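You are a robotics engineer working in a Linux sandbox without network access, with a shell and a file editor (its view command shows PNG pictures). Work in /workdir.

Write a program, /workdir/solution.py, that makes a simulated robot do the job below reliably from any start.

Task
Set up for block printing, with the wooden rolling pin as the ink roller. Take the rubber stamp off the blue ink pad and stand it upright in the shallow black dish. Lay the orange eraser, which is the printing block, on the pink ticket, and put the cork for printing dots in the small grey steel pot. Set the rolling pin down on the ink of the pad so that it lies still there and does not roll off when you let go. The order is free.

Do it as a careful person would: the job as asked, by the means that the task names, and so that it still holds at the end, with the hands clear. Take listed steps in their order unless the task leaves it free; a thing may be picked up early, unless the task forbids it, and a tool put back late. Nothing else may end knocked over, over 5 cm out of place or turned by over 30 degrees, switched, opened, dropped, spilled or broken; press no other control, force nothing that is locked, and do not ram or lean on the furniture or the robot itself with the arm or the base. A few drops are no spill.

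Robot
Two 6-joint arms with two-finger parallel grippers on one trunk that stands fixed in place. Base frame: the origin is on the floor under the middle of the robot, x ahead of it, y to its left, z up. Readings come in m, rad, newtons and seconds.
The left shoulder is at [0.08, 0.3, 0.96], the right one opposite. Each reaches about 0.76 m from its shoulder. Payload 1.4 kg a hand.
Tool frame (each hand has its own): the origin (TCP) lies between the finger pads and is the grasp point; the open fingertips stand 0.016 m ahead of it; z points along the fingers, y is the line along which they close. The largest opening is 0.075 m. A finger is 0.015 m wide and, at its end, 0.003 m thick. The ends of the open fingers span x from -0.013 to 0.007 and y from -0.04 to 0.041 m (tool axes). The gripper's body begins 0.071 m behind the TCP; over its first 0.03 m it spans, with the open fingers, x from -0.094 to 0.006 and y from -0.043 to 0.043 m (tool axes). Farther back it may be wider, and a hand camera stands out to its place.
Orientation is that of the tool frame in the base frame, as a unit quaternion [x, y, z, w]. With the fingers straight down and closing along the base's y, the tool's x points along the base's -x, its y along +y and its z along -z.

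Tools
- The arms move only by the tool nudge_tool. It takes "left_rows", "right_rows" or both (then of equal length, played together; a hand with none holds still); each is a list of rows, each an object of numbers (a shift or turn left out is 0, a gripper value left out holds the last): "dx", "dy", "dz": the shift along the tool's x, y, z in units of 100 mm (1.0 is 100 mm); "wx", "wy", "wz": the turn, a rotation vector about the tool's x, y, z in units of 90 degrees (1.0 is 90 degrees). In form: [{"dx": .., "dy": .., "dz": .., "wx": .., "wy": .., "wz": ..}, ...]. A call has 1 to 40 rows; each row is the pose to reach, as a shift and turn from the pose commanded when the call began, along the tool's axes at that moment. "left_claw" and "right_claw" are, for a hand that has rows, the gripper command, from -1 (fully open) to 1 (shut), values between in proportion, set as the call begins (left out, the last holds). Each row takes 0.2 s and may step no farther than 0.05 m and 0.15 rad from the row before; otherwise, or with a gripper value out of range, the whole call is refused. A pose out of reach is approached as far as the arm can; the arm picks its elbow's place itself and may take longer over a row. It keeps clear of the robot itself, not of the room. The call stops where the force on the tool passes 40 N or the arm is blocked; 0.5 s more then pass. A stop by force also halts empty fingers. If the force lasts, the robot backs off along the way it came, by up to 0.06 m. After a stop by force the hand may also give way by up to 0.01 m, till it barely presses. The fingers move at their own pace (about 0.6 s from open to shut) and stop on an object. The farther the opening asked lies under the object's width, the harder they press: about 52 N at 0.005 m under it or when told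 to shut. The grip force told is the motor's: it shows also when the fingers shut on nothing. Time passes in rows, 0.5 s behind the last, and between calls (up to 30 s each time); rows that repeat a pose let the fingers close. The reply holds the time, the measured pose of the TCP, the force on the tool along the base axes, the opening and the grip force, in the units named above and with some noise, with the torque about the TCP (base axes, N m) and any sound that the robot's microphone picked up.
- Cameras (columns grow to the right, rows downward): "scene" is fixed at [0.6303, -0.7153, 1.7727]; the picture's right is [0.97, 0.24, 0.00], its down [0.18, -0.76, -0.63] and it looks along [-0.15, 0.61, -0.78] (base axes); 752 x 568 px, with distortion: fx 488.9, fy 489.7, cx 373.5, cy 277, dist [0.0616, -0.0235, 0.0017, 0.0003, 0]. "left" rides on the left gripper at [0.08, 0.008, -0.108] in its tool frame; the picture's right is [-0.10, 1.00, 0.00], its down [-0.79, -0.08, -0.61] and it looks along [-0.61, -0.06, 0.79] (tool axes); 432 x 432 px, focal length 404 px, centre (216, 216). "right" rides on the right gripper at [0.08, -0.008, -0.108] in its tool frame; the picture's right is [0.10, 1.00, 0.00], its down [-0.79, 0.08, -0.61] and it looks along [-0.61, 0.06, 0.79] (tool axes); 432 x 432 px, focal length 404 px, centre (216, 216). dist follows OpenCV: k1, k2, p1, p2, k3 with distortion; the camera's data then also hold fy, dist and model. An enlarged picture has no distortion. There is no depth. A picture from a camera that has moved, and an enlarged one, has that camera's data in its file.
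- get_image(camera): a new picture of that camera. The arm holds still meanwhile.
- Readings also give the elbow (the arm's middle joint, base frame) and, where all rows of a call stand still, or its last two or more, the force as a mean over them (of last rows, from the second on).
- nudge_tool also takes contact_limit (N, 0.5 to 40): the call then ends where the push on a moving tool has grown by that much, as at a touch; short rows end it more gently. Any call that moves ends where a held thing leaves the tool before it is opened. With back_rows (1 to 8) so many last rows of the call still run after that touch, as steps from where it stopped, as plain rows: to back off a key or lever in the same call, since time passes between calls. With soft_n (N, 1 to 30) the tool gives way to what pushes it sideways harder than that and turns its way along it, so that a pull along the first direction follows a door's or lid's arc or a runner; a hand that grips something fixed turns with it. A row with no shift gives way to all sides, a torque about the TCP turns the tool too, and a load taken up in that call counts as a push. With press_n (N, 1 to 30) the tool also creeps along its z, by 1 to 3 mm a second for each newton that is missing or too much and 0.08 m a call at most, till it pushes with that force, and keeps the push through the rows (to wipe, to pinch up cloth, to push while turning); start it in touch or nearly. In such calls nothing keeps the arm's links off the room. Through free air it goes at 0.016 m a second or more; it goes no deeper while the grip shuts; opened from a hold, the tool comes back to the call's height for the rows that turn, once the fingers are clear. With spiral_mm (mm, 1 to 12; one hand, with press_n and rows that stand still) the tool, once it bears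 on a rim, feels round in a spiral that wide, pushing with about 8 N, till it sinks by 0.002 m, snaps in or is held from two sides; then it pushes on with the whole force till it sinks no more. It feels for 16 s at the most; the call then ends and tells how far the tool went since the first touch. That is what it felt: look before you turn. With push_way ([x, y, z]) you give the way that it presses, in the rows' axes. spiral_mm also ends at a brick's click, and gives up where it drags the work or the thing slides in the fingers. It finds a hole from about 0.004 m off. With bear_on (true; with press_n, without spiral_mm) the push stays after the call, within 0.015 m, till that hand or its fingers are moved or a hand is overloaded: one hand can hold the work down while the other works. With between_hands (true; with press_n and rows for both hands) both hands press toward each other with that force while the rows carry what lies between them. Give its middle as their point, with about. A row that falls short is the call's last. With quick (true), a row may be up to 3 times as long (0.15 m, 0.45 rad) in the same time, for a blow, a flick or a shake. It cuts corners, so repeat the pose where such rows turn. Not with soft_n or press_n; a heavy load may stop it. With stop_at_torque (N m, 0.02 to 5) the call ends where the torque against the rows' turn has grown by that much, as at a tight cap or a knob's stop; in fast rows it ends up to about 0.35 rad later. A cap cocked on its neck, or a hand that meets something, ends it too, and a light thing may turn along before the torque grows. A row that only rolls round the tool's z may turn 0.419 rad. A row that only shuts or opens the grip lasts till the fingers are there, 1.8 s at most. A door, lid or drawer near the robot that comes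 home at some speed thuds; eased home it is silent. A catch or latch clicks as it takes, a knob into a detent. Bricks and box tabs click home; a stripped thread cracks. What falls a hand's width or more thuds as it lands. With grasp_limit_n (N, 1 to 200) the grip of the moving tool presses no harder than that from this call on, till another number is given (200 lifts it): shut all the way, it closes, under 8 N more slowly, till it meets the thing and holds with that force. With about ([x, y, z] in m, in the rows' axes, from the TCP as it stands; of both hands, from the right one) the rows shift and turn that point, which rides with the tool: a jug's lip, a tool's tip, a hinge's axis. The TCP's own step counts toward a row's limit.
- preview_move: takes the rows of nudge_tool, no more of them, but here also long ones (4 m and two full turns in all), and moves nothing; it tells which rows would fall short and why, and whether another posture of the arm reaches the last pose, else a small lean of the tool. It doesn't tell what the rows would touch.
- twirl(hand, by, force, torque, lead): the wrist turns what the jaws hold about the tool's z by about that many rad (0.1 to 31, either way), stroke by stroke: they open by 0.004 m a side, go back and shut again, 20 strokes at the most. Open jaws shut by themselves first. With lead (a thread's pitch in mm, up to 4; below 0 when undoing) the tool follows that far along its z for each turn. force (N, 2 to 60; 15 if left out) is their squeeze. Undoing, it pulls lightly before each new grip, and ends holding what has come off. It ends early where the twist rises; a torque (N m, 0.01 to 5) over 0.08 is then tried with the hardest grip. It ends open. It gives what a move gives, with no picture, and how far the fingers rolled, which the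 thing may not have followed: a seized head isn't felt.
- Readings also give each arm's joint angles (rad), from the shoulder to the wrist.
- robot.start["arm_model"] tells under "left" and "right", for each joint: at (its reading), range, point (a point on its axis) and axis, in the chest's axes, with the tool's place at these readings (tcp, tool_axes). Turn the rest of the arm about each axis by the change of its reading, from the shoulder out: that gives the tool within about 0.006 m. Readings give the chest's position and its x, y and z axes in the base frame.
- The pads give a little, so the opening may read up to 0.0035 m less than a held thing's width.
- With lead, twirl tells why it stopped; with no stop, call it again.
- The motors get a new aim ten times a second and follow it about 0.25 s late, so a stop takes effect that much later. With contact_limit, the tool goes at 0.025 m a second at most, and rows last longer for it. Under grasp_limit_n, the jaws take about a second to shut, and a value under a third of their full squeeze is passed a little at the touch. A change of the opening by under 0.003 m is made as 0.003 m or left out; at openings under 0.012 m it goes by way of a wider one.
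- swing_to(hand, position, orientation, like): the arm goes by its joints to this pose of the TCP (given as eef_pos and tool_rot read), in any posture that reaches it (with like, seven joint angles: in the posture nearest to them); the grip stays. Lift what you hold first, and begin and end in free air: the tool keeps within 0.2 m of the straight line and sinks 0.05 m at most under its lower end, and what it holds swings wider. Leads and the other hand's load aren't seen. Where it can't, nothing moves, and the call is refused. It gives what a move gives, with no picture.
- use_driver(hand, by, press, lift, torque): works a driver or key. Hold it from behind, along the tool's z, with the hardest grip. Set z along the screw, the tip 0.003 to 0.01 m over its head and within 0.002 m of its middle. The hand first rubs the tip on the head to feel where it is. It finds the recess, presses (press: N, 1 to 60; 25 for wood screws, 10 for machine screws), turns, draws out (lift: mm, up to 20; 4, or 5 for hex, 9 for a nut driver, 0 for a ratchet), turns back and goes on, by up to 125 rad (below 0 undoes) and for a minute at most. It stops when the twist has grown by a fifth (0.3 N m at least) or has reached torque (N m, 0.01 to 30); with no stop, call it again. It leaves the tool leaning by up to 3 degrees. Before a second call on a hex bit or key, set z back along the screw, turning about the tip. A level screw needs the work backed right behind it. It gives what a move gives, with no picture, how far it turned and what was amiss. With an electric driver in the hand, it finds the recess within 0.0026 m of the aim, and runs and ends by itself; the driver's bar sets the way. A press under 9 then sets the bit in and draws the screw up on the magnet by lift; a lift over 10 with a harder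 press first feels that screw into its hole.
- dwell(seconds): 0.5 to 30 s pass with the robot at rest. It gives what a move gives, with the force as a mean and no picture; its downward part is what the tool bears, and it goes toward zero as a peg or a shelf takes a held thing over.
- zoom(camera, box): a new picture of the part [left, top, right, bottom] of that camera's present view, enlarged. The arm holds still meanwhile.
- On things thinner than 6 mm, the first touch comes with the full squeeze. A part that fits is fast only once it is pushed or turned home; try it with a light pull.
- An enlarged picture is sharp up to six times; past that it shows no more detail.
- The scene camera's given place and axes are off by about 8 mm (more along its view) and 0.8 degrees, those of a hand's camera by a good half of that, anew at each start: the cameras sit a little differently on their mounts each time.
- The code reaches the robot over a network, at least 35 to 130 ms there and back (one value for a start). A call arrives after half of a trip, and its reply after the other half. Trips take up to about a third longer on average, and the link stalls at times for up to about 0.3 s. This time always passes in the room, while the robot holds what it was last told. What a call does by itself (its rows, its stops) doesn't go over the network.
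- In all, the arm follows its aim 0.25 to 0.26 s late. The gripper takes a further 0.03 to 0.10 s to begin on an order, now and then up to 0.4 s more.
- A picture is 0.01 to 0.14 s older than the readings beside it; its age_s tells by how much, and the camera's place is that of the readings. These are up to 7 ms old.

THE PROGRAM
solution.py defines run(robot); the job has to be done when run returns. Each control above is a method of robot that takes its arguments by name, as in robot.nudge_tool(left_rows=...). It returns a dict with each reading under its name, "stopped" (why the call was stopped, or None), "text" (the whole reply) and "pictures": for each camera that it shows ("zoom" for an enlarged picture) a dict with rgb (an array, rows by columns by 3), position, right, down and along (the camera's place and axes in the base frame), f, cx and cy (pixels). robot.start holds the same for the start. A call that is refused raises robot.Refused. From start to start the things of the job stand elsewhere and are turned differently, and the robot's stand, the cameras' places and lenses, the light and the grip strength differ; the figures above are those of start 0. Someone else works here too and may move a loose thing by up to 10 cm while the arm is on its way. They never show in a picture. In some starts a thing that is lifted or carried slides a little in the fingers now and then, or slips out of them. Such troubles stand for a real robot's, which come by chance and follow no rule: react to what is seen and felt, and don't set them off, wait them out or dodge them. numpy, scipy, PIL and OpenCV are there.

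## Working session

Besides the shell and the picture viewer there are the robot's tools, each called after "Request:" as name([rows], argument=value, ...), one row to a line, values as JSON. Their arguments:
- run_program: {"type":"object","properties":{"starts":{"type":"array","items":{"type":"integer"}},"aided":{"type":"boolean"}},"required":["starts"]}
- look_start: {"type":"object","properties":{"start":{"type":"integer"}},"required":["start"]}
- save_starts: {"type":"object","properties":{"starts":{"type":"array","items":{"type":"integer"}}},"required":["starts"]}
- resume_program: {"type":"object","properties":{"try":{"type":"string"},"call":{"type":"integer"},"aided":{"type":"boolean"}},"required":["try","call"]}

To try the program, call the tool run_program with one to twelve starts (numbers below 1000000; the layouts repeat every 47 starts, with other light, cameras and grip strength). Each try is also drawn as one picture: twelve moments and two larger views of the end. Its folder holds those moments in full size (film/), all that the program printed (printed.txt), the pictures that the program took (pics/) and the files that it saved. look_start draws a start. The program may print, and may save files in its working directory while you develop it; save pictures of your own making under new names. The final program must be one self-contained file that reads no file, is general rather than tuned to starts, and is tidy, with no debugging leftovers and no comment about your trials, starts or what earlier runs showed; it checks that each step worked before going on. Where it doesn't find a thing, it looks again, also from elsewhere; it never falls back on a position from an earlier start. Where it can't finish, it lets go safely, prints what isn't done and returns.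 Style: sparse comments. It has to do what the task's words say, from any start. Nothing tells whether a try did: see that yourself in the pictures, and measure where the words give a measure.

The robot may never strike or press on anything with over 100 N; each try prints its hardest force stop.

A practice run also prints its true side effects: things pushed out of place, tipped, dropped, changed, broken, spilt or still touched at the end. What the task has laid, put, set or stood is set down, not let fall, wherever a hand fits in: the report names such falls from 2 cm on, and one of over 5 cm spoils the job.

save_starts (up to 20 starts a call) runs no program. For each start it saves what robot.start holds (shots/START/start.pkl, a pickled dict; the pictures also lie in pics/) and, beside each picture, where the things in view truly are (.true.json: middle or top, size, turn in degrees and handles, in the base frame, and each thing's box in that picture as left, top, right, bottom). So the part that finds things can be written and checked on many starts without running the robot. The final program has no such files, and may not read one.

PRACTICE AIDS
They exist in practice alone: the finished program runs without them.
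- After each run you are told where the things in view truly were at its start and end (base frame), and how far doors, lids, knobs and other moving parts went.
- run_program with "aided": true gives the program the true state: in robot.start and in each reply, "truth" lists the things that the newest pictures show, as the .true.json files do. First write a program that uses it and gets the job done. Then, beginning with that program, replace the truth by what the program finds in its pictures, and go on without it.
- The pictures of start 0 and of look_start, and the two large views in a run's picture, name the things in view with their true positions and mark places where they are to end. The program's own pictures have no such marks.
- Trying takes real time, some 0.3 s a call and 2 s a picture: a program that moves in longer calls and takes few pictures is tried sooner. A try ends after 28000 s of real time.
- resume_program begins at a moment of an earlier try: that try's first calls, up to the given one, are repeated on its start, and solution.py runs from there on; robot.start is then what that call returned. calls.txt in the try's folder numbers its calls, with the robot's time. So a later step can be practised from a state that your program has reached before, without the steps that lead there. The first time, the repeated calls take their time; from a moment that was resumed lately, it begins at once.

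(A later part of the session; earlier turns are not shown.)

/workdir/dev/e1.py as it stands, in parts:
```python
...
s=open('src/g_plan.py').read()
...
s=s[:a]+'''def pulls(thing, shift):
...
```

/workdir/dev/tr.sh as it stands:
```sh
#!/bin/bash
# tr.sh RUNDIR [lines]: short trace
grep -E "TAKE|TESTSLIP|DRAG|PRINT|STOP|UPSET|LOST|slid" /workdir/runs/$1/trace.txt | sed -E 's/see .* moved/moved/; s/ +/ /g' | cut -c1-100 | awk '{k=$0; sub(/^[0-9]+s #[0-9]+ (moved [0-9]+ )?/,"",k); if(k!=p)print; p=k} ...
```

Request:
run_program(starts=[449,380,376,418,420,394,434,421])

```text
start 449: the program ran to its end; ended at 678 s after 340 calls; force stops 0; side effects: none; picture: runs/027_start449/film.png
truly, at the start (base frame, m): rubber stamp middle [0.589, -0.14, 0.963], turned -90.0 degrees; dark dish middle [0.668, -0.316, 0.926], turned -173.0 degrees; eraser middle [0.703, -0.022, 0.916], turned -59.0 degrees; laundry ticket middle [0.641, 0.232, 0.911], turned 1.0 degrees; cork middle [0.587, -0.03, 0.921], turned 147.0 degrees; small steel pot middle [0.445, 0.164, 0.943], turned -34.0 degrees; rolling pin middle [0.5, -0.14, 0.938], turned -90.0 degrees; ink pad top [0.589, -0.14, 0.924], turned -90.0 degrees; ink pad middle [0.625, -0.14, 0.918], turned -90.0 degrees; cupboard door middle [0.427, -0.095, 0.51], turned to 0.0 degrees (shut 0.0, open 94.0)
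truly, at the end (base frame, m): rubber stamp middle [0.673, -0.314, 0.953], turned -69.0 degrees; dark dish middle [0.671, -0.316, 0.926], turned -173.0 degrees; eraser middle [0.642, 0.234, 0.918], turned -44.0 degrees; laundry ticket middle [0.641, 0.232, 0.911], turned 1.0 degrees; small steel pot middle [0.445, 0.164, 0.943], turned -34.0 degrees; rolling pin middle [0.594, -0.138, 0.954], turned -100.0 degrees
truly, parts that move: cupboard door turns from 0 (shut) to 94 (open) degrees: 0 at the start, 0 to 0 on the way, 0 at the end
something is not where it was
real 732 cpu 118 sim 677.2 calls 340

start 380: the program ran to its end; ended at 491 s after 254 calls; force stops 0; side effects: none; picture: runs/027_start380/film.png
truly, at the start (base frame, m): rubber stamp middle [0.514, -0.118, 0.963], turned -90.0 degrees; dark dish middle [0.674, -0.313, 0.926], turned 67.0 degrees; eraser middle [0.742, 0.158, 0.916], turned 5.0 degrees; laundry ticket middle [0.592, 0.195, 0.911], turned -75.0 degrees; cork middle [0.404, 0.061, 0.921], turned 51.0 degrees; small steel pot middle [0.488, 0.244, 0.943], turned -102.0 degrees; rolling pin middle [0.416, -0.235, 0.938], turned -94.0 degrees; ink pad top [0.514, -0.118, 0.924], turned -90.0 degrees
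truly, at the end (base frame, m): rubber stamp middle [0.682, -0.312, 0.953], turned -70.0 degrees; dark dish middle [0.676, -0.313, 0.926], turned 66.0 degrees; eraser middle [0.588, 0.193, 0.918], turned 37.0 degrees; laundry ticket middle [0.591, 0.194, 0.911], turned -77.0 degrees; small steel pot middle [0.488, 0.244, 0.943], turned -102.0 degrees; rolling pin middle [0.512, -0.115, 0.954], turned -90.0 degrees
truly, parts that move: tap lever turns from 0 (shut) to 40 (open) degrees: 0 at the start, 0 to 0 on the way, 0 at the end; cupboard door turns from 0 (shut) to 94 (open) degrees: 0 at the start, 0 to 0 on the way, 0 at the end
the eraser has slipped out
real 543 cpu 67 sim 490.4 calls 254

start 376: the program ran to its end; ended at 511 s after 258 calls; force stops 0; side effects: none; picture: runs/027_start376/film.png
truly, at the start (base frame, m): rubber stamp middle [0.514, -0.143, 0.963], turned -90.0 degrees; dark dish middle [0.662, -0.364, 0.926], turned -154.0 degrees; eraser middle [0.694, -0.046, 0.916], turned 161.0 degrees; laundry ticket middle [0.609, 0.122, 0.911], turned -172.0 degrees; cork middle [0.491, -0.006, 0.92], turned 106.0 degrees; small steel pot middle [0.446, 0.196, 0.943], turned 119.0 degrees; rolling pin middle [0.425, -0.143, 0.938], turned -90.0 degrees; ink pad top [0.514, -0.143, 0.924], turned -90.0 degrees; ink pad middle [0.55, -0.143, 0.918], turned -90.0 degrees; cupboard door middle [0.427, -0.145, 0.51], turned to 0.0 degrees (shut 0.0, open 94.0)
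truly, at the end (base frame, m): rubber stamp middle [0.663, -0.363, 0.953], turned -89.0 degrees; dark dish middle [0.662, -0.364, 0.926], turned -154.0 degrees; eraser middle [0.615, 0.12, 0.918], turned -179.0 degrees; laundry ticket middle [0.611, 0.121, 0.911], turned -172.0 degrees; cork middle [0.443, 0.195, 0.924], turned 126.0 degrees; small steel pot middle [0.446, 0.196, 0.943], turned 119.0 degrees; rolling pin middle [0.511, -0.147, 0.954], turned -90.0 degrees
truly, parts that move: cupboard door turns from 0 (shut) to 94 (open) degrees: 0 at the start, 0 to 0 on the way, 0 at the end
real 541 cpu 67 sim 510.5 calls 258

start 418: the program ran to its end; ended at 569 s after 284 calls; force stops 0; side effects: none; picture: runs/027_start418/film.png
truly, at the start (base frame, m): rubber stamp middle [0.514, -0.266, 0.963], turned -90.0 degrees; dark dish middle [0.57, -0.426, 0.926], turned -90.0 degrees; eraser middle [0.702, -0.173, 0.916], turned 133.0 degrees; laundry ticket middle [0.659, 0.022, 0.911], turned 97.0 degrees; cork middle [0.508, -0.157, 0.921], turned 61.0 degrees; small steel pot middle [0.533, 0.079, 0.943], turned -95.0 degrees; rolling pin middle [0.426, -0.266, 0.938], turned -90.0 degrees; ink pad top [0.514, -0.266, 0.924], turned -90.0 degrees; ink pad middle [0.55, -0.266, 0.918], turned -90.0 degrees
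truly, at the end (base frame, m): rubber stamp middle [0.57, -0.427, 0.953], turned -89.0 degrees; dark dish middle [0.573, -0.427, 0.926], turned -90.0 degrees; eraser middle [0.665, 0.009, 0.918], turned -163.0 degrees; laundry ticket middle [0.66, 0.023, 0.911], turned 97.0 degrees; cork middle [0.533, 0.075, 0.924], turned 67.0 degrees; small steel pot middle [0.533, 0.079, 0.943], turned -95.0 degrees; rolling pin middle [0.519, -0.258, 0.954], turned -110.0 degrees
truly, parts that move: cupboard door turns from 0 (shut) to 94 (open) degrees: 0 at the start, 0 to 0 on the way, 0 at the end
the eraser has slipped out
real 623 cpu 91 sim 568.2 calls 284

start 420: the program ran to its end; ended at 509 s after 270 calls; force stops 0; side effects: none; picture: runs/027_start420/film.png
truly, at the start (base frame, m): rubber stamp middle [0.514, -0.041, 0.963], turned -90.0 degrees; dark dish middle [0.643, -0.201, 0.926], turned 82.0 degrees; eraser middle [0.704, 0.133, 0.916], turned 102.0 degrees; laundry ticket middle [0.572, 0.254, 0.911], turned 113.0 degrees; cork middle [0.575, 0.158, 0.921], turned 170.0 degrees; small steel pot middle [0.438, 0.292, 0.943], turned 61.0 degrees; rolling pin middle [0.416, -0.08, 0.938], turned 96.0 degrees; ink pad top [0.514, -0.041, 0.924], turned -90.0 degrees; ink pad middle [0.55, -0.041, 0.918], turned -90.0 degrees; cupboard door middle [0.427, 0.055, 0.51], turned to 0.0 degrees (shut 0.0, open 94.0)
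truly, at the end (base frame, m): rubber stamp middle [0.644, -0.201, 0.953], turned -99.0 degrees; dark dish middle [0.643, -0.201, 0.926], turned 83.0 degrees; eraser middle [0.574, 0.254, 0.918], turned 107.0 degrees; laundry ticket middle [0.572, 0.253, 0.911], turned 113.0 degrees; small steel pot middle [0.438, 0.292, 0.943], turned 61.0 degrees; rolling pin middle [0.52, -0.036, 0.954], turned 95.0 degrees; ink pad top [0.514, -0.041, 0.924], turned -90.0 degrees
truly, parts that move: cupboard door turns from 0 (shut) to 94 (open) degrees: 0 at the start, 0 to 0 on the way, 0 at the end
real 544 cpu 65 sim 508.3 calls 270

start 394: the program ran to its end; ended at 422 s after 225 calls; force stops 0; side effects: none; picture: runs/027_start394/film.png
truly, at the start (base frame, m): rubber stamp middle [0.514, -0.084, 0.963], turned -90.0 degrees; dark dish middle [0.677, -0.27, 0.926], turned 87.0 degrees; eraser middle [0.624, 0.139, 0.916], turned -26.0 degrees; laundry ticket middle [0.631, 0.276, 0.911], turned 39.0 degrees; cork middle [0.498, -0.004, 0.921], turned 88.0 degrees; small steel pot middle [0.43, 0.277, 0.943], turned -35.0 degrees; rolling pin middle [0.425, -0.084, 0.938], turned -90.0 degrees; ink pad top [0.514, -0.084, 0.924], turned -90.0 degrees; ink pad middle [0.55, -0.084, 0.918], turned -90.0 degrees; cupboard door middle [0.427, -0.145, 0.51], turned to 0.0 degrees (shut 0.0, open 94.0)
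truly, at the end (base frame, m): rubber stamp middle [0.683, -0.27, 0.953], turned -60.0 degrees; dark dish middle [0.677, -0.27, 0.926], turned 87.0 degrees; eraser middle [0.633, 0.281, 0.918], turned -30.0 degrees; laundry ticket middle [0.632, 0.276, 0.911], turned 39.0 degrees; small steel pot middle [0.43, 0.277, 0.943], turned -35.0 degrees; rolling pin middle [0.516, -0.081, 0.954], turned -90.0 degrees
truly, parts that move: cupboard door turns from 0 (shut) to 94 (open) degrees: 0 at the start, 0 to 0 on the way, 0 at the end; tap lever turns from 0 (shut) to 40 (open) degrees: 0 at the start, 0 to 0 on the way, 0 at the end
real 478 cpu 63 sim 421.9 calls 225

start 434: the program ran to its end; ended at 537 s after 280 calls; force stops 0; side effects: none; picture: runs/027_start434/film.png
truly, at the start (base frame, m): rubber stamp middle [0.514, -0.135, 0.963], turned -90.0 degrees; dark dish middle [0.641, -0.301, 0.926], turned -94.0 degrees; eraser middle [0.667, -0.031, 0.916], turned 132.0 degrees; laundry ticket middle [0.609, 0.112, 0.911], turned 111.0 degrees; cork middle [0.509, 0.158, 0.921], turned -169.0 degrees; small steel pot middle [0.462, 0.284, 0.943], turned -73.0 degrees; rolling pin middle [0.426, -0.058, 0.938], turned 87.0 degrees; ink pad top [0.514, -0.135, 0.924], turned -90.0 degrees; ink pad middle [0.55, -0.135, 0.918], turned -90.0 degrees
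truly, at the end (base frame, m): rubber stamp middle [0.645, -0.3, 0.953], turned -80.0 degrees; dark dish middle [0.641, -0.301, 0.926], turned -94.0 degrees; eraser middle [0.615, 0.107, 0.918], turned 150.0 degrees; laundry ticket middle [0.61, 0.109, 0.911], turned 111.0 degrees; cork middle [0.463, 0.285, 0.924], turned -137.0 degrees; small steel pot middle [0.462, 0.284, 0.943], turned -73.0 degrees; rolling pin middle [0.516, -0.137, 0.954], turned 90.0 degrees
real 578 cpu 75 sim 537.0 calls 280

start 421: the program ran to its end; ended at 556 s after 293 calls; force stops 0; side effects: none; picture: runs/027_start421/film.png
truly, at the start (base frame, m): rubber stamp middle [0.514, -0.159, 0.963], turned -90.0 degrees; dark dish middle [0.572, -0.311, 0.926], turned -2.0 degrees; eraser middle [0.753, -0.048, 0.916], turned 7.0 degrees; laundry ticket middle [0.636, 0.238, 0.911], turned -86.0 degrees; cork middle [0.561, -0.022, 0.921], turned 73.0 degrees; small steel pot middle [0.479, 0.256, 0.943], turned 177.0 degrees; rolling pin middle [0.41, -0.215, 0.938], turned 94.0 degrees; ink pad top [0.514, -0.159, 0.924], turned -90.0 degrees; ink pad middle [0.55, -0.159, 0.918], turned -90.0 degrees
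truly, at the end (base frame, m): rubber stamp middle [0.572, -0.31, 0.953], turned -90.0 degrees; dark dish middle [0.572, -0.311, 0.926], turned -2.0 degrees; eraser middle [0.638, 0.242, 0.918], turned -44.0 degrees; laundry ticket middle [0.637, 0.238, 0.911], turned -86.0 degrees; small steel pot middle [0.479, 0.256, 0.943], turned 177.0 degrees; rolling pin middle [0.517, -0.159, 0.954], turned 64.0 degrees
truly, parts that move: cupboard door turns from 0 (shut) to 94 (open) degrees: 0 at the start, 0 to 0 on the way, 0 at the end
something is not where it was
real 601 cpu 74 sim 555.0 calls 293
```

```bash
cd /workdir; cat > dev/pots.py <<'EOF'
import sys,cv2,numpy as np
ims=[]
for d in sys.argv[1:]:
    n=[int(l.split()[1][1:]) for l in open(d+'/trace.txt') if 'PEEK' in l][-1]
    im=cv2.resize(cv2.imread(f'{d}/see{n:03d}.jpg'),(280,280));cv2.putText(im,d[-3:],(3,16),0,.6,(0,255,255),2);ims.append(im)
while len(ims)%4:ims.append(ims[0]*0)
cv2.imwrite('dev/s.png',np.vstack([np.hstack(ims[i:i+4]) for i in range(0,len(ims),4)]))
EOF
python3 dev/pots.py runs/027_*; for r in runs/027_*; do echo == ${r: -3}; dev/tr.sh ${r#runs/} | grep -v "LOST\|TAKE stamp"; done; for r in runs/027_*; do awk -v r=${r: -3} '/TAKE/{t=$4;q=0} /PUT/{q=1} q&&/pressed/&&t=="pin"{print r, $0; q=0}' $r/trace.txt; done
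```

```text
== 376
204s #92 TAKE cork left 0.7/1.4 h11 l-4 t30 [478.6 -9.6 928.6] gap 41
285s #132 DRAG eraser right 6.3 h75 l-50 t40 [728.2 -68.9 926.6] [-75.3 20.2 0. ]
342s #159 TAKE eraser left 3.2/3.3 h-28 l0 t48 [613. -24.7 925.6] gap 44
390s #186 slid [ 2.5 0. 8.9 -0. 0.7 0. ]
418s #204 TAKE pin right 0.3/0.4 h-91 l0 t-5 [ 416.5 -140.3 937.8] gap 75
== 380
195s #95 TAKE cork left 0.7/1.6 h-31 l4 t30 [400.4 62. 928.6] gap 41
280s #136 DRAG eraser left 10.5 h30 l-55 t40 [759.2 124.2 925.6] [-46.5 80.5 0. ]
336s #165 TAKE eraser left 3.4/3.5 h11 l-3 t48 [691.1 220.6 926.7] gap 46
385s #193 STOPPED stopped in row 3 (left hand): the held thing left the tool; the commanded pose is 
390s #195 PRINT the eraser has slipped out
402s #203 TAKE pin right 0.1/0.2 h-93 l0 t-15 [ 421.7 -232.6 938.5] gap 75
== 394
189s #91 TAKE cork left 4.3/5.0 h-2 l-16 t20 [491.7 4.9 931.9] gap 34
274s #133 TAKE eraser left 0.8/0.8 h-27 l0 t40 [621.5 147.2 926.4] gap 42
336s #173 TAKE pin right 0.3/0.4 h-89 l0 t-20 [428.5 -77. 938.9] gap 75
== 418
195s #90 TAKE cork left 3.5/5.4 h-26 l-16 t45 [ 499. -157.5 930.7] gap 37
253s #112 slid [ 2.9 0. -3.8 0. 1.9 -0. ]
289s #131 DRAG eraser right 3.5 h60 l-45 t30 [ 732. -209.4 928. ] [-93.5 54. 0. ]
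346s #158 TAKE eraser right 3.5/4.9 h-27 l-5 t47 [ 610.5 -127.7 928. ] gap 50
388s #180 STOPPED stopped in row 7 (right hand): the held thing left the tool; the commanded pose is
393s #182 PRINT the eraser has slipped out
405s #190 TAKE eraser right 3.0/5.0 h-34 l8 t50 [ 604.8 -117.9 928.2] gap 41
483s #236 TAKE pin right 0.2/2.1 h-92 l7 t-10 [ 419.3 -266.8 938.2] gap 75
== 420
202s #95 TAKE cork left 1.2/1.9 h90 l-8 t-20 [567.5 153.3 930.2] gap 42
284s #141 DRAG eraser left 3.4 h90 l-50 t-10 [725.1 115.8 927. ] [-108. 0. 0.]
340s #169 TAKE eraser left 1.6/1.6 h-69 l3 t47 [607.7 123.1 926.7] gap 46
417s #217 TAKE pin right 0.2/0.4 h-86 l0 t-20 [403.3 -86.3 938.9] gap 75
== 421
191s #90 TAKE cork left 0.9/1.4 h-19 l-4 t35 [542.1 -22.4 928.3] gap 39
269s #130 DRAG eraser right 12.4 h-90 l55 t-0 [719.6 -60.8 937.7] [-120. 0. 0.]
303s #146 PRINT something is not where it was
315s #153 TAKE eraser right 4.7/5.8 h9 l8 t50 [663.8 -52.1 928.2] gap 41
397s #202 TAKE eraser left 0.8/0.8 h-30 l0 t40 [487.6 43.7 926.4] gap 42
467s #243 TAKE pin right 0.1/2.3 h94 l0 t15 [ 399.5 -220.7 936.5] gap 75
== 434
168s #72 slid [ 1.9 0. -1.3 -0. -0.6 0. ]
198s #92 TAKE cork left 0.8/1.7 h-70 l-4 t30 [520.8 161.3 928.7] gap 43
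238s #113 slid [-3.8 -0. 1.9 -0. -1. -0. ]
274s #132 DRAG eraser right 8.5 h105 l-55 t20 [716.1 -25.1 926.2] [-46.4 -12.4 0. ]
328s #159 DRAG eraser right 6.0 h60 l-45 t30 [677.7 -73. 928. ] [-41.6 24. 0. ]
380s #186 TAKE eraser left 1.7/1.7 h-43 l0 t48 [604.3 -20.5 925.6] gap 44
422s #210 slid [-3.2 0. 1.9 0. 0.7 -0. ]
453s #231 TAKE pin right 0.4/0.9 h87 l0 t30 [437.7 -65.5 935.5] gap 75
== 449
199s #95 DRAG cork right 9.4 h-0 l0 t40 [587.6 -60.4 930.9] [ 0. 48. 0.]
260s #121 DRAG cork right 4.6 h-0 l50 t20 [582.5 36.8 927.2] [ -0. -48. 0.]
288s #130 DRAG cork right 4.7 h-0 l50 t20 [582. 36.4 927.2] [ -0. -48. 0.]
302s #134 PRINT something is not where it was
314s #141 TAKE cork left 5.8/6.4 h31 l-20 t35 [579. -5.2 934.3] gap 46
369s #168 slid [-3.8 -0. 1.3 -0. 11.5 -0. ]
402s #184 DRAG eraser right 20.2 h-90 l55 t-0 [698.5 -28.9 937.7] [-45. 0. 0.]
458s #213 DRAG eraser right 18.0 h90 l-55 t20 [714.2 -29.7 926.2] [-48. 0. 0.]
512s #241 TAKE eraser left 4.2/4.2 h-51 l8 t50 [627.1 -19.3 928.5] gap 46
585s #285 TAKE pin right 0.3/2.8 h-90 l7 t-20 [ 507. -134.4 938.9] gap 75
376 475s #239   pressed at [-0.4 -0.  -0.5] aim -5 F [-1.7, 0.4, -3.0]
380 455s #235   pressed at [0.2 0.4 2. ] aim -5 F [5.7, 0.8, 0.4]
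394 388s #206   pressed at [ 0.7 -0.1  1.7] aim -5 F [1.5, 0.7, -2.7]
418 533s #265   pressed at [0.3 0.3 2. ] aim -5 F [1.4, -0.4, -1.0]
420 473s #251   pressed at [0.8 0.7 1.7] aim -5 F [8.6, 2.9, 0.3]
421 522s #275   pressed at [-0.2 -1.   0.8] aim -5 F [6.7, 2.1, 1.7]
434 504s #262   pressed at [ 0.4 -0.5  2.9] aim -5 F [5.2, 1.2, 1.6]
449 642s #321   pressed at [2.1 0.3 2.1] aim -5 F [8.0, 1.7, -1.1]
```

View /workdir/dev/s.png

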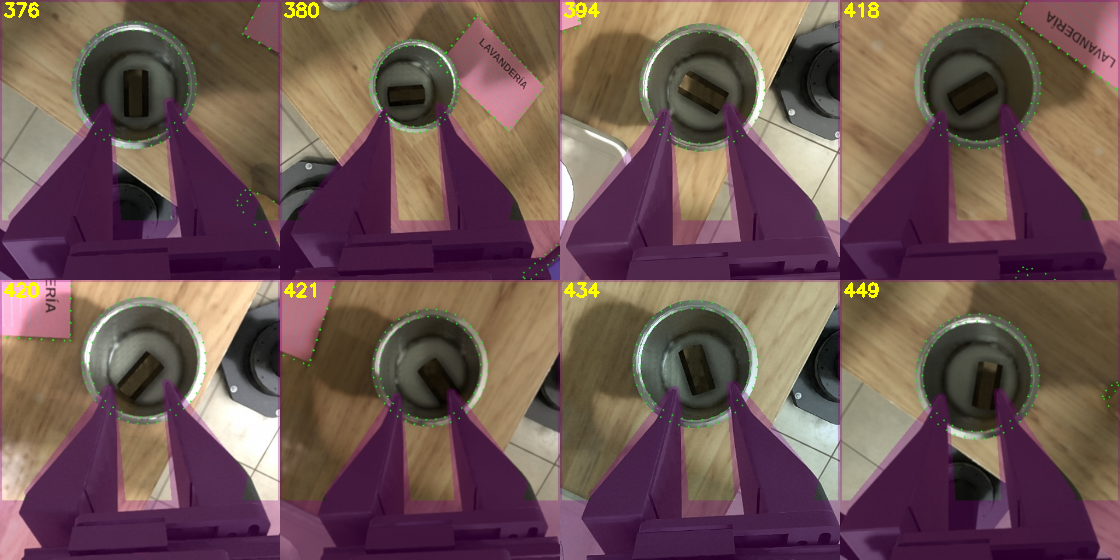

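```bash
cd /workdir; ls; ls src dev runs | head -120; wc -l src/*.py
```

```text
__pycache__
dev
pics
runs
shots
solution.py
src
src_v013
src_v017
src_v022
src_v024
start0
tab.py
dev:
ba.py
ba2.pkl
ba2.py
base.py
cal
cases.pkl
crop.py
e1.py
ed.py
fall.pkl
final.sh
fing.py
fing2.py
fr.py
hook.py
kin.py
load.py
m1.png
m2.png
m3.png
m4.png
m5.png
mk.sh
mkcal.py
mkcases.py
mkshots.py
mont.py
mos.pkl
mos.py
msum.py
p1.py
p2.py
p3.py
poses.pkl
pots.py
reach.py
rect.py
reg.py
replay.py
s.png
s1.png
s2.png
sees.py
shape.py
sheet.py
shots
st.sh
t1.py
t2.py
t3.py
tadj.py
tcal.py
tcases.py
tchg.py
tcol.py
tdr.py
tdrag.py
tdrop.py
te.py
teo.py
teo2.py
tfall.py
tfall2.py
tfall3.py
tfall4.py
tfall5.py
tfall6.py
tfind.py
tfine.py
thold.py
thold2.py
tinit.py
tinit2.py
tlag.py
tlink.py
tlost.py
tmodel.py
tmodel2.py
tmove.py
tpath.py
tpin.py
tplan.py
tpot.py
tpot2.py
tq.py
tr.sh
trough.py
true.pkl
ts.py
tsee.py
tsee2.py
tslip.py
ttrue.py
where.py

runs:
002_start1
005_start6
006_start6
007_start6
008_start12
008_start26
008_start3
009_start13
009_start2
009_start31
009_start4
009_start45
009_start5
009_start50
009_start9
010_start12
010_start3
011_start3
011_start5
011_start9
012_start12
012_start2
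012_start3
  108 src/a_geom.py
  218 src/b_shapes.py
  297 src/c_vision.py
   59 src/d_kin.py
  121 src/e_grain.py
  163 src/f_arm.py
  332 src/g_plan.py
  217 src/h_scene.py
  323 src/i_job.py
 1838 total
```

```bash
cd /workdir; cat src/f_arm.py src/i_job.py
```

```text
class Arm:
    """One arm: its readings, their errors, and its moves. Poses here are true ones."""

    # Spread of the errors: joint offsets, joint sag per lever, twist of the base, twist of the camera.
    DOUBT = np.r_[[0.015] * 3, [0.04] * 3, [0.02] * 6, [0.001] * 3, 0.004, 0.02, 0, [0.0045] * 3, [0.008] * 3]
    # How far friction holds each joint behind its command.
    LAG = np.array([0.1, 0.4, 0.12, 0.12, 0.22, 0.2]) * DEG

    def __init__(self, robot, side):
        self.robot, self.side = robot, side
        self.linkage = Linkage(robot.start["arm_model"][side], np.array(robot.start["chest position"]))
        self.errors, self.tip, self.drift = np.zeros(len(self.DOUBT)), Pose(), Pose()
        self.read(robot.start)
        self.mount = self.reading.inverse() * View.of(robot.start["pictures"][side]).pose
        self.command, self.target, self.astray = self.reading, self.q, True
        self.bias, self.heading = np.zeros(6), np.zeros(6)

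    def read(self, reply):
        value = lambda name: reply[f"{self.side}_{name}"]
        self.reading = Pose(value("eef_pos"), Rotation.from_quat(value("tool_rot")).as_matrix())
        self.q, self.gap = self.linkage.solve(self.reading)[0], value("finger_gap")

    def deviation(self, q):
        points, axes = self.linkage.hinges(q)
        hand = self.linkage.forward(q).apply(np.array([(-0.03, 0, -0.1)]))
        levers = (np.cross(UP, hand - points) * axes).sum(-1)
        return self.errors[:6] + self.errors[6:12] * levers

    def base(self):
        foot = Pose(self.linkage.points[0])
        return foot.moved(self.errors[12:18]) * foot.inverse()

    def flange(self, q):
        return self.base() * self.linkage.forward(q + self.deviation(q))

    def camera(self, q):
        return self.flange(q) * self.mount.moved(self.errors[18:])

    def tool(self, q):
        return self.drift * self.flange(q) * self.tip

    def reach(self, pose):
        """How far within reach tool poses are (m)."""
        q, slack = self.linkage.solve((self.drift * self.base()).inverse() * pose * self.tip.inverse())
        q = q - self.errors[:6]
        room = np.minimum(q - self.linkage.range[:, 0], self.linkage.range[:, 1] - q).min(-1)
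        return np.minimum(slack, 0.1 * room)

    def joints(self, pose):
        q = self.linkage.solve((self.drift * self.base()).inverse() * pose * self.tip.inverse())[0]
        return q - self.deviation(q - self.errors[:6])

    def picture(self, picture):
        """The angles at which the hand's picture was taken, and the picture with the hand masked."""
        view = View.of(picture)
        q = self.linkage.solve(view.pose * self.mount.inverse())[0]
        view.pose = self.camera(q)
        view.mask[340:] = 0
        tool, margin = self.flange(q) * self.tip, 0.001 if self.errors.any() else 0.004
        for side in (-1, 1):
            view.hide(tool.apply(finger_corners(self.gap, side)), margin)
        return q, view

    def hide_in(self, view):
        tool, hinges = self.tool(self.q), self.linkage.hinges(self.q)[0]
        for side in (-1, 1):
            view.hide(tool.apply(finger_corners(self.gap, side)), 0.003)
        for first, last, margin in ((0, 9, 0.022), (9, 12, 0.04), (12, 15, 0.012), (15, 16, 0.025)):
            view.hide(tool.apply(BALLS[~IN_FINGER][first:last]), margin)
        for i, margin in enumerate((0.06, 0.06, 0.08, 0.05, 0.05)):
            view.hide(hinges[i:i + 2], margin)

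    def find_fingers(self, pictures):
        """Places the open fingers by their outline in the hand's pictures."""
        stand = Pose(2 * UP)
        views = [View.of(picture) for picture in pictures]
        for view in views:
            view.pose = stand * self.mount.moved(self.errors[18:])
        fingers = Thing("fingers", [Wire(FINGER_EDGE * [1, side, 1], 0.003) for side in (-1, 1)], [], 0)
        pose, score, _ = fit(fingers, stand, views, np.diag([0.006] * 3 + [0, 0, 0.03])[[0, 1, 2, 5]], rounds=4)
        self.tip = pose.shifted(-stand.p)
        return score

    def call(self, control, **arguments):
        try:
            reply = control(**arguments)
        except self.robot.Refused as refusal:
            raise Trouble(f"the {self.side} arm could not move: {refusal}")
        self.read(reply)
        if reply["stopped"]:
            self.command, self.target, self.astray = self.reading, self.q, True
            raise Blocked(f"the {self.side} arm was {reply['stopped']}")

    def swing(self, q):
        """Goes by the joints, after which the commanded pose is known exactly."""
        pose = self.linkage.forward(q)
        self.call(self.robot.swing_to, hand=self.side, position=pose.p.tolist(), like=np.insert(q, 2, 0).tolist(),
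                  orientation=Rotation.from_matrix(pose.R).as_quat().tolist())
        self.command, self.target, self.astray = pose, q, False
        self.heading = np.clip((q - self.q) / self.LAG, -1, 1)

    def play(self, poses, **options):
        path = [self.command]
        for pose in poses:
            twist = path[-1].twist_to(pose)
            count = int(max(length(twist[:3]) / 0.045, length(twist[3:]) / 0.14)) + 1
            path += [path[-1].moved(twist * (k + 1) / count) for k in range(count)]
        for first in range(1, len(path), 24):
            part = path[first:first + 24]
            steps = [self.command.inverse() * pose for pose in part]
            rows = [dict(zip(("dx", "dy", "dz", "wx", "wy", "wz"), np.r_[s.p / 0.1, rotvec(s.R) / (90 * DEG)].tolist()))
                    for s in steps]
            self.call(self.robot.nudge_tool, **{f"{self.side}_rows": rows}, **options)
            self.command = part[-1]

    def follow(self, waypoints, pace):
        """Goes through joint angles at a pace in m a row, leading each joint by its lag, and eases in."""
        path = np.vstack([self.q, waypoints])
        path = np.vstack([np.linspace(a, b, 8, endpoint=False) for a, b in zip(path, path[1:])] + [path[-1]])
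        poses = self.linkage.forward(path)
        twists = poses[:-1].twist_to(poses[1:])
        way = np.r_[0, np.cumsum(np.maximum(length(twists[:, :3]), 0.3 * length(twists[:, 3:])) + 1e-9)]
        marks = [way[-1]]
        while (step := min(pace, 0.001 + 0.6 * (way[-1] - marks[0]), 0.002 + 0.5 * marks[0])) < marks[0]:
            marks.insert(0, marks[0] - step)
        rows = np.array([np.interp(marks, way, column) for column in path.T]).T
        aims = []
        for before, q in zip(np.vstack([self.q, rows]), rows):
            self.heading = np.clip(self.heading + (q - before) / (0.1 * DEG), -1, 1)
            aims.append(q + self.bias + self.LAG * self.heading)
        self.target = path[-1]
        self.play(self.linkage.forward(np.array(aims)))

    def line(self, pose, pace=0.006):
        start = self.tool(self.q)
        twist = start.twist_to(pose)
        count = int(length(twist[:3]) / 0.01) + 1
        self.follow([self.joints(start.moved(twist * (k + 1) / count)) for k in range(count)], pace)

    def settle(self, pose, tolerance, tries=5):
        """Goes straight to the pose, learning what the arm falls short by; returns how near it has been."""
        nearest = np.inf
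        for _ in range(tries):
            self.line(pose)
            self.bias = np.clip(self.bias + 0.85 * (self.target - self.q), -2.5 * DEG, 2.5 * DEG)
            if (nearest := min(nearest, length(self.tool(self.q).p - pose.p))) < tolerance:
                break
        return nearest

    def unload(self, bias):
        """Hands a load over to its support by easing back to the bias of the empty hand."""
        aims = np.linspace(self.target + self.bias, self.q + bias, 8) + self.LAG * self.heading
        self.bias = bias
        self.play(self.linkage.forward(aims))

    def wait(self, seconds):
        self.read(self.robot.dwell(seconds=seconds))

    def grip(self, gap, **options):
        options[f"{self.side}_claw"] = float(np.clip(1 - 2 * gap / OPEN, -1, 1))
        self.play([self.command] * 3, **options)


class Job:
    """The steps of the job, each checked before the next."""

    def __init__(self, robot):
        self.robot, self.scene = robot, Scene(robot)
        self.arms, self.things = self.scene.arms, self.scene.things
        self.planner = Planner(self.scene)
        self.holder = self.hold = self.empty_bias = self.way_back = None
        self.tries = dict.fromkeys(GOALS, 0)

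    def travel(self, arm, q):
        if abs(arm.q - PARKED).max() < 0.1:
            arm.follow([READY], 0.035)
        held = self.scene.held
        load = self.hold.apply(held.skin[::3]) if held else None
        arm.follow(route(arm, q, arm.gap, self.planner.obstacles(held), load), 0.02 if held else 0.035)

    def park(self, arm):
        if abs(arm.q - PARKED).max() > 0.1:
            self.travel(arm, READY)
            arm.bias, arm.drift = np.zeros(6), Pose()
            arm.follow([PARKED], 0.035)
        if arm.astray:
            arm.swing(PARKED)

    def park_other(self, arm):
        self.park(self.arms[1 - self.arms.index(arm)])

    def survey(self):
        for arm in self.arms:
            self.park(arm)
        self.scene.draw_map(self.scene.tiles())

    def peek(self, point):
        """A hand's picture of the point from above, if a hand gets there."""
        moves = [(move, arm) for arm in self.arms if (move := self.planner.vantage(arm, point))]
        if not moves:
            return None
        move, arm = min(moves, key=lambda item: item[0].cost)
        self.park_other(arm)
        self.travel(arm, arm.joints(move.tool))
        return self.scene.hand_view(arm)

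    def check_pot(self, expected):
        pot = self.things["pot"]
        view = pot.pose and self.peek(pot.pose.p + UP * 0.05)
        if view:
            self.scene.update([view], pot)
        self.scene.potted = self.scene.cork_in_pot(view) if view and pot.pose else expected

    def hunt(self, thing):
        """Looks for a thing with the hands' cameras, from where it was last seen outward."""
        if thing.name == "cork":
            self.check_pot(False)
        points = grid([0.48, 0.66], span(0.45, 0.15), [COUNTER])
        for point in sorted(points, key=lambda p: length(p - thing.last_seen)):
            if thing.pose or thing not in self.scene.loose():
                break
            if view := self.peek(point):
                self.scene.locate(thing, [view], anywhere=True)
        for arm in self.arms:
            self.park(arm)
        if not thing.pose:
            self.scene.first = None

    def check_hold(self, arm, views):
        """Corrects the place of the held thing in the hand, if it has clearly slid."""
        held, tool = self.scene.held, arm.tool(arm.q)
        x, y, z = tool.R.T
        twists = np.array([np.r_[x, 0, 0, 0], np.r_[z, 0, 0, 0], np.r_[0, 0, 0, y / max(held.radius, 0.03)]])
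        same, slid = (judge(held, tool * self.hold, views, twists * reach, self.scene.others(held))
                      for reach in (0.001, 0.014))
        if slid.seen > 0.25 and slid.score > max(same.score + 0.06, SURE):
            self.hold = tool.inverse() * slid.pose
        held.pose = tool * self.hold

    def confirm_held(self, arm):
        thing = self.scene.held
        if thing and arm.gap < 0.008:
            self.scene.land(arm.tool(arm.q) * self.hold)
            thing.tumbled = True
            arm.follow([arm.q - 0.15 * SHOULDER], 0.01)
            raise Trouble(f"the {thing.name} has slipped out")

    def look(self, arm, wanted=None):
        """Looks with the hand and the scene camera; tells how far anything has moved."""
        self.confirm_held(arm)
        tool, held = arm.tool(arm.q), self.scene.held
        if held:
            held.pose = tool * self.hold
        views = [self.scene.hand_view(arm), self.scene.tile(*tool.p[:2], 0.24)]
        if held and held.name != "pin":  # the pin's height in the hand is better felt than seen
            self.check_hold(arm, views)
        return self.scene.update(views, wanted)

    def confirm_places(self, arm, wanted=None):
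        if (moved := self.look(arm, wanted)) > 0.01:
            raise (Misjudged if moved < 0.025 else Trouble)("something is not where it was")

    def descend(self, arm, hover, tool, stop):
        """Comes in from the hover pose to a height above the tool pose, looking again halfway."""
        way = hover.p - tool.p
        arm.settle(hover, 0.003, 3)
        free = arm.bias
        try:
            arm.settle(tool.shifted(way / 2), 0.0025, 2)
            self.confirm_places(arm)
            arm.settle(tool.shifted(way / way[2] * (stop + 0.008)), 0.0025, 2)
            if arm.settle(tool.shifted(way / way[2] * stop), 0.0015, 3) > 0.0065:
                raise Blocked("something is in the way")
        except Trouble:
            arm.bias = free
            if arm.tool(arm.q).p[2] < hover.p[2]:
                arm.line(hover)
            raise

    def press(self, arm, tool, most=0.015, early=np.inf):
        """Lowers the hand to the pose and on until it is lightly borne, at most so early."""
        height = np.inf
        for depth in np.arange(0.002, most, 0.003):
            arm.line(tool.shifted(-UP * depth), 0.002)
            before, height = height, arm.tool(arm.q).p[2] - tool.p[2]
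            if max(0.003 - depth, before - 0.0015) < height < early:
                break

    def approach(self, arm, thing, move):
        """Brings the hand over the thing; returns the hover and tool poses, corrected by sight."""
        planned, q = thing.pose, arm.joints(move.hover)
        self.park_other(arm)
        arm.grip(move.gap)
        self.travel(arm, q - 0.13 * SHOULDER)
        self.confirm_places(arm)
        self.travel(arm, q)
        self.confirm_places(arm, thing)
        thing.handled, shift = True, thing.shift_from(planned)
        return shift * move.hover, shift * move.tool

    def drag(self, thing, arm, move, stroke):
        hover, tool = self.approach(arm, thing, move)
        self.planner.failed[thing.name].append(tool)
        self.descend(arm, hover, tool, 0)
        self.press(arm, tool.shifted(-UP * 0.005), early=0.003)
        arm.bias = arm.bias + arm.joints(arm.tool(arm.q).shifted(-UP * 0.006)) - arm.q
        arm.line(arm.tool(arm.q).shifted(stroke), 0.004)
        arm.line(arm.tool(arm.q).shifted(UP * 0.045 - 0.01 * unit(stroke)), 0.004)

    def take(self, thing, plan):
        arm, move = plan.arm, plan.pick
        hover, tool = self.approach(arm, thing, move)
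        try:
            self.descend(arm, hover, tool, 0.005 if thing.name == "eraser" else 0.002)
            if thing.name == "eraser":
                self.press(arm, tool, early=0.003)
            arm.grip(0, grasp_limit_n=50 if thing.name == "pin" else 30)
            if not plan.width - 0.007 < arm.gap < plan.width + 0.005:
                raise Blocked(f"the {thing.name} was not gripped")
        except Blocked:
            self.planner.failed[thing.name].append(tool)
            thing.tumbled = True
            arm.grip(move.gap)
            arm.line(hover)
            raise
        tool, thing.tumbled = arm.tool(arm.q), False
        self.scene.held, self.holder, self.empty_bias = thing, arm, arm.bias
        self.hold = settled(tool.inverse() * thing.pose, thing)
        self.way_back = Move(0, tool, tool.shifted(0.6 * (move.hover.p - move.tool.p)), move.gap)

    def line_up(self, arm, thing, target):
        """Carries the thing over its target; returns the release, checked by sight."""
        for _ in range(4):
            goal, poses = target(thing)
            if not (move := self.planner.place(arm, thing, arm.tool(arm.q), self.hold, arm.gap + 0.002, (goal, poses))):
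                raise Trouble(f"the {thing.name} cannot be put there as it is held")
            self.travel(arm, arm.joints(move.hover))
            planned, hold = goal and goal.pose, self.hold
            moved = self.look(arm, goal)
            if moved == np.inf:
                raise Trouble(f"the {goal.name} has gone from its place")
            if moved < 0.01 and length(self.hold.apply(thing.skin) - hold.apply(thing.skin)).max() < 0.012:
                shift = goal.shift_from(planned) if goal else Pose()
                slip = Pose(hold.p - self.hold.p) if poses else Pose()
                return Move(0, shift * move.tool * slip, shift * move.hover * slip, move.gap), not poses
        raise Trouble(f"the {thing.name} could not be lined up")

    def release(self, arm, thing, move):
        if thing.name == "pin":
            arm.unload(self.empty_bias)
            arm.grip(arm.gap + 0.006)
            arm.wait(2)
        arm.grip(move.gap)
        self.scene.land(arm.tool(arm.q) * self.hold)
        if thing.name == "pin":
            arm.wait(2)
        arm.line(move.hover, 0.004)

    def put(self, arm, thing, target):
        move, into_pot = self.line_up(arm, thing, target)
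        self.descend(arm, move.hover, move.tool, 0 if into_pot else 0.007)
        if not into_pot:
            self.press(arm, move.tool, 0.025)
        self.release(arm, thing, move)
        if into_pot:
            self.check_pot(True)

    def let_go(self):
        """Lowers the held thing where it came from until it is borne, and opens the hand."""
        arm, thing, move = self.holder, self.scene.held, self.way_back
        with suppress(Trouble):
            self.travel(arm, arm.joints(move.hover))
            arm.settle(move.tool.shifted(UP * 0.007), 0.003, 2)
        with suppress(Trouble):
            tool = arm.tool(arm.q)
            self.press(arm, tool, (tool * self.hold).apply(thing.skin)[:, 2].min() - COUNTER + 0.012)
        self.confirm_held(arm)
        self.release(arm, thing, move)

    def carry(self, arm, thing, target):
        """Sets the held thing down at the target or, failing that, aside."""
        try:
            arm.settle(self.way_back.hover, 0.006, 2)
        except Trouble:
            arm.wait(1)
        self.confirm_held(arm)
        targets = [target] * 3 + [self.planner.aside]
        while targets:
            target = targets.pop(0)
            try:
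                if not self.things[GOALS[thing.name]].pose:
                    self.travel(arm, arm.joints(self.way_back.hover))
                    thing.pose = arm.tool(arm.q) * self.hold
                    self.scene.locate_all(self.scene.tiles())
                return self.put(arm, thing, target)
            except Trouble as trouble:
                if not self.scene.held:
                    raise
                arm.wait(1)
                self.confirm_held(arm)
                print(trouble)
                if isinstance(trouble, Blocked):
                    del targets[:-1]

    def bring(self, thing):
        """Brings the thing to its goal or, where that is too hard, to a better place first."""
        for needed in (self.things[GOALS[thing.name]], thing):
            if not needed.pose:
                self.hunt(needed)
            if self.scene.is_done(thing.name):
                return
            if not needed.pose:
                self.tries[thing.name] += 2
                raise Trouble(f"the {needed.name} is not to be found")
        target = self.planner.onto_goal
        plan = self.planner.transfer(thing, target(thing), 20)
        if not plan or plan.cost > 7:
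            if relay := self.planner.transfer(thing, self.planner.aside(thing), plan.cost - 3 if plan else 30):
                plan, target = relay, self.planner.aside
        awkward = not plan or (plan.pick.cost > 5 and self.tries[thing.name] < 3)
        if awkward and (thing.name in SMALL or (thing.is_upset() and not plan)) and (way := self.planner.drag(thing)):
            return self.drag(thing, *way)
        if not plan:
            if view := self.peek(thing.pose.p):
                self.scene.update([view], thing)
            raise Trouble(f"the {thing.name} is out of reach")
        self.take(thing, plan)
        self.carry(plan.arm, thing, target)

    def next_thing(self):
        todo = [name for name in GOALS if not self.scene.is_done(name) and self.tries[name] < 8]
        if self.scene.lies_on("stamp", "pad"):
            todo = [name for name in todo if name != "pin"]
        return min(todo, key=lambda name: self.tries[name] // 3, default=None)

    def all_still(self):
        pin = self.things["pin"]
        before = pin.pose
        self.arms[0].wait(5)
        self.survey()
        return not self.next_thing() and not (before and pin.pose and pin.apart(before) > 0.004)

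    def prepare(self):
        for arm in self.arms:
            arm.line(arm.tool(arm.q).shifted([-0.02, 0, max(0.0, 1.025 - arm.reading.p[2])]), 0.03)
            arm.follow([PARKED], 0.035)
            arm.swing(PARKED)
        self.scene.calibrate()

    def advance(self):
        """Looks over the counter and does the next step; tells whether none is left."""
        if not self.scene.calibrated:
            self.prepare()
        self.survey()
        if not (name := self.next_thing()):
            return self.all_still()
        self.tries[name] += 1
        try:
            self.bring(self.things[name])
        except Misjudged:
            self.bring(self.things[name])
        return False

    def work(self):
        for _ in range(40):
            try:
                if self.advance():
                    break
            except Exception as trouble:
                print(trouble)
            if self.scene.held:
                with suppress(Trouble):
                    self.let_go()
            if self.scene.held:
                break
        for arm in self.arms:
            with suppress(Trouble):
                self.park(arm)


def run(robot):
    job = Job(robot)
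    job.work()
    for name, goal in GOALS.items():
        if not job.scene.is_done(name):
            print(f"not done: the {name} is not in its place ({goal})")
```

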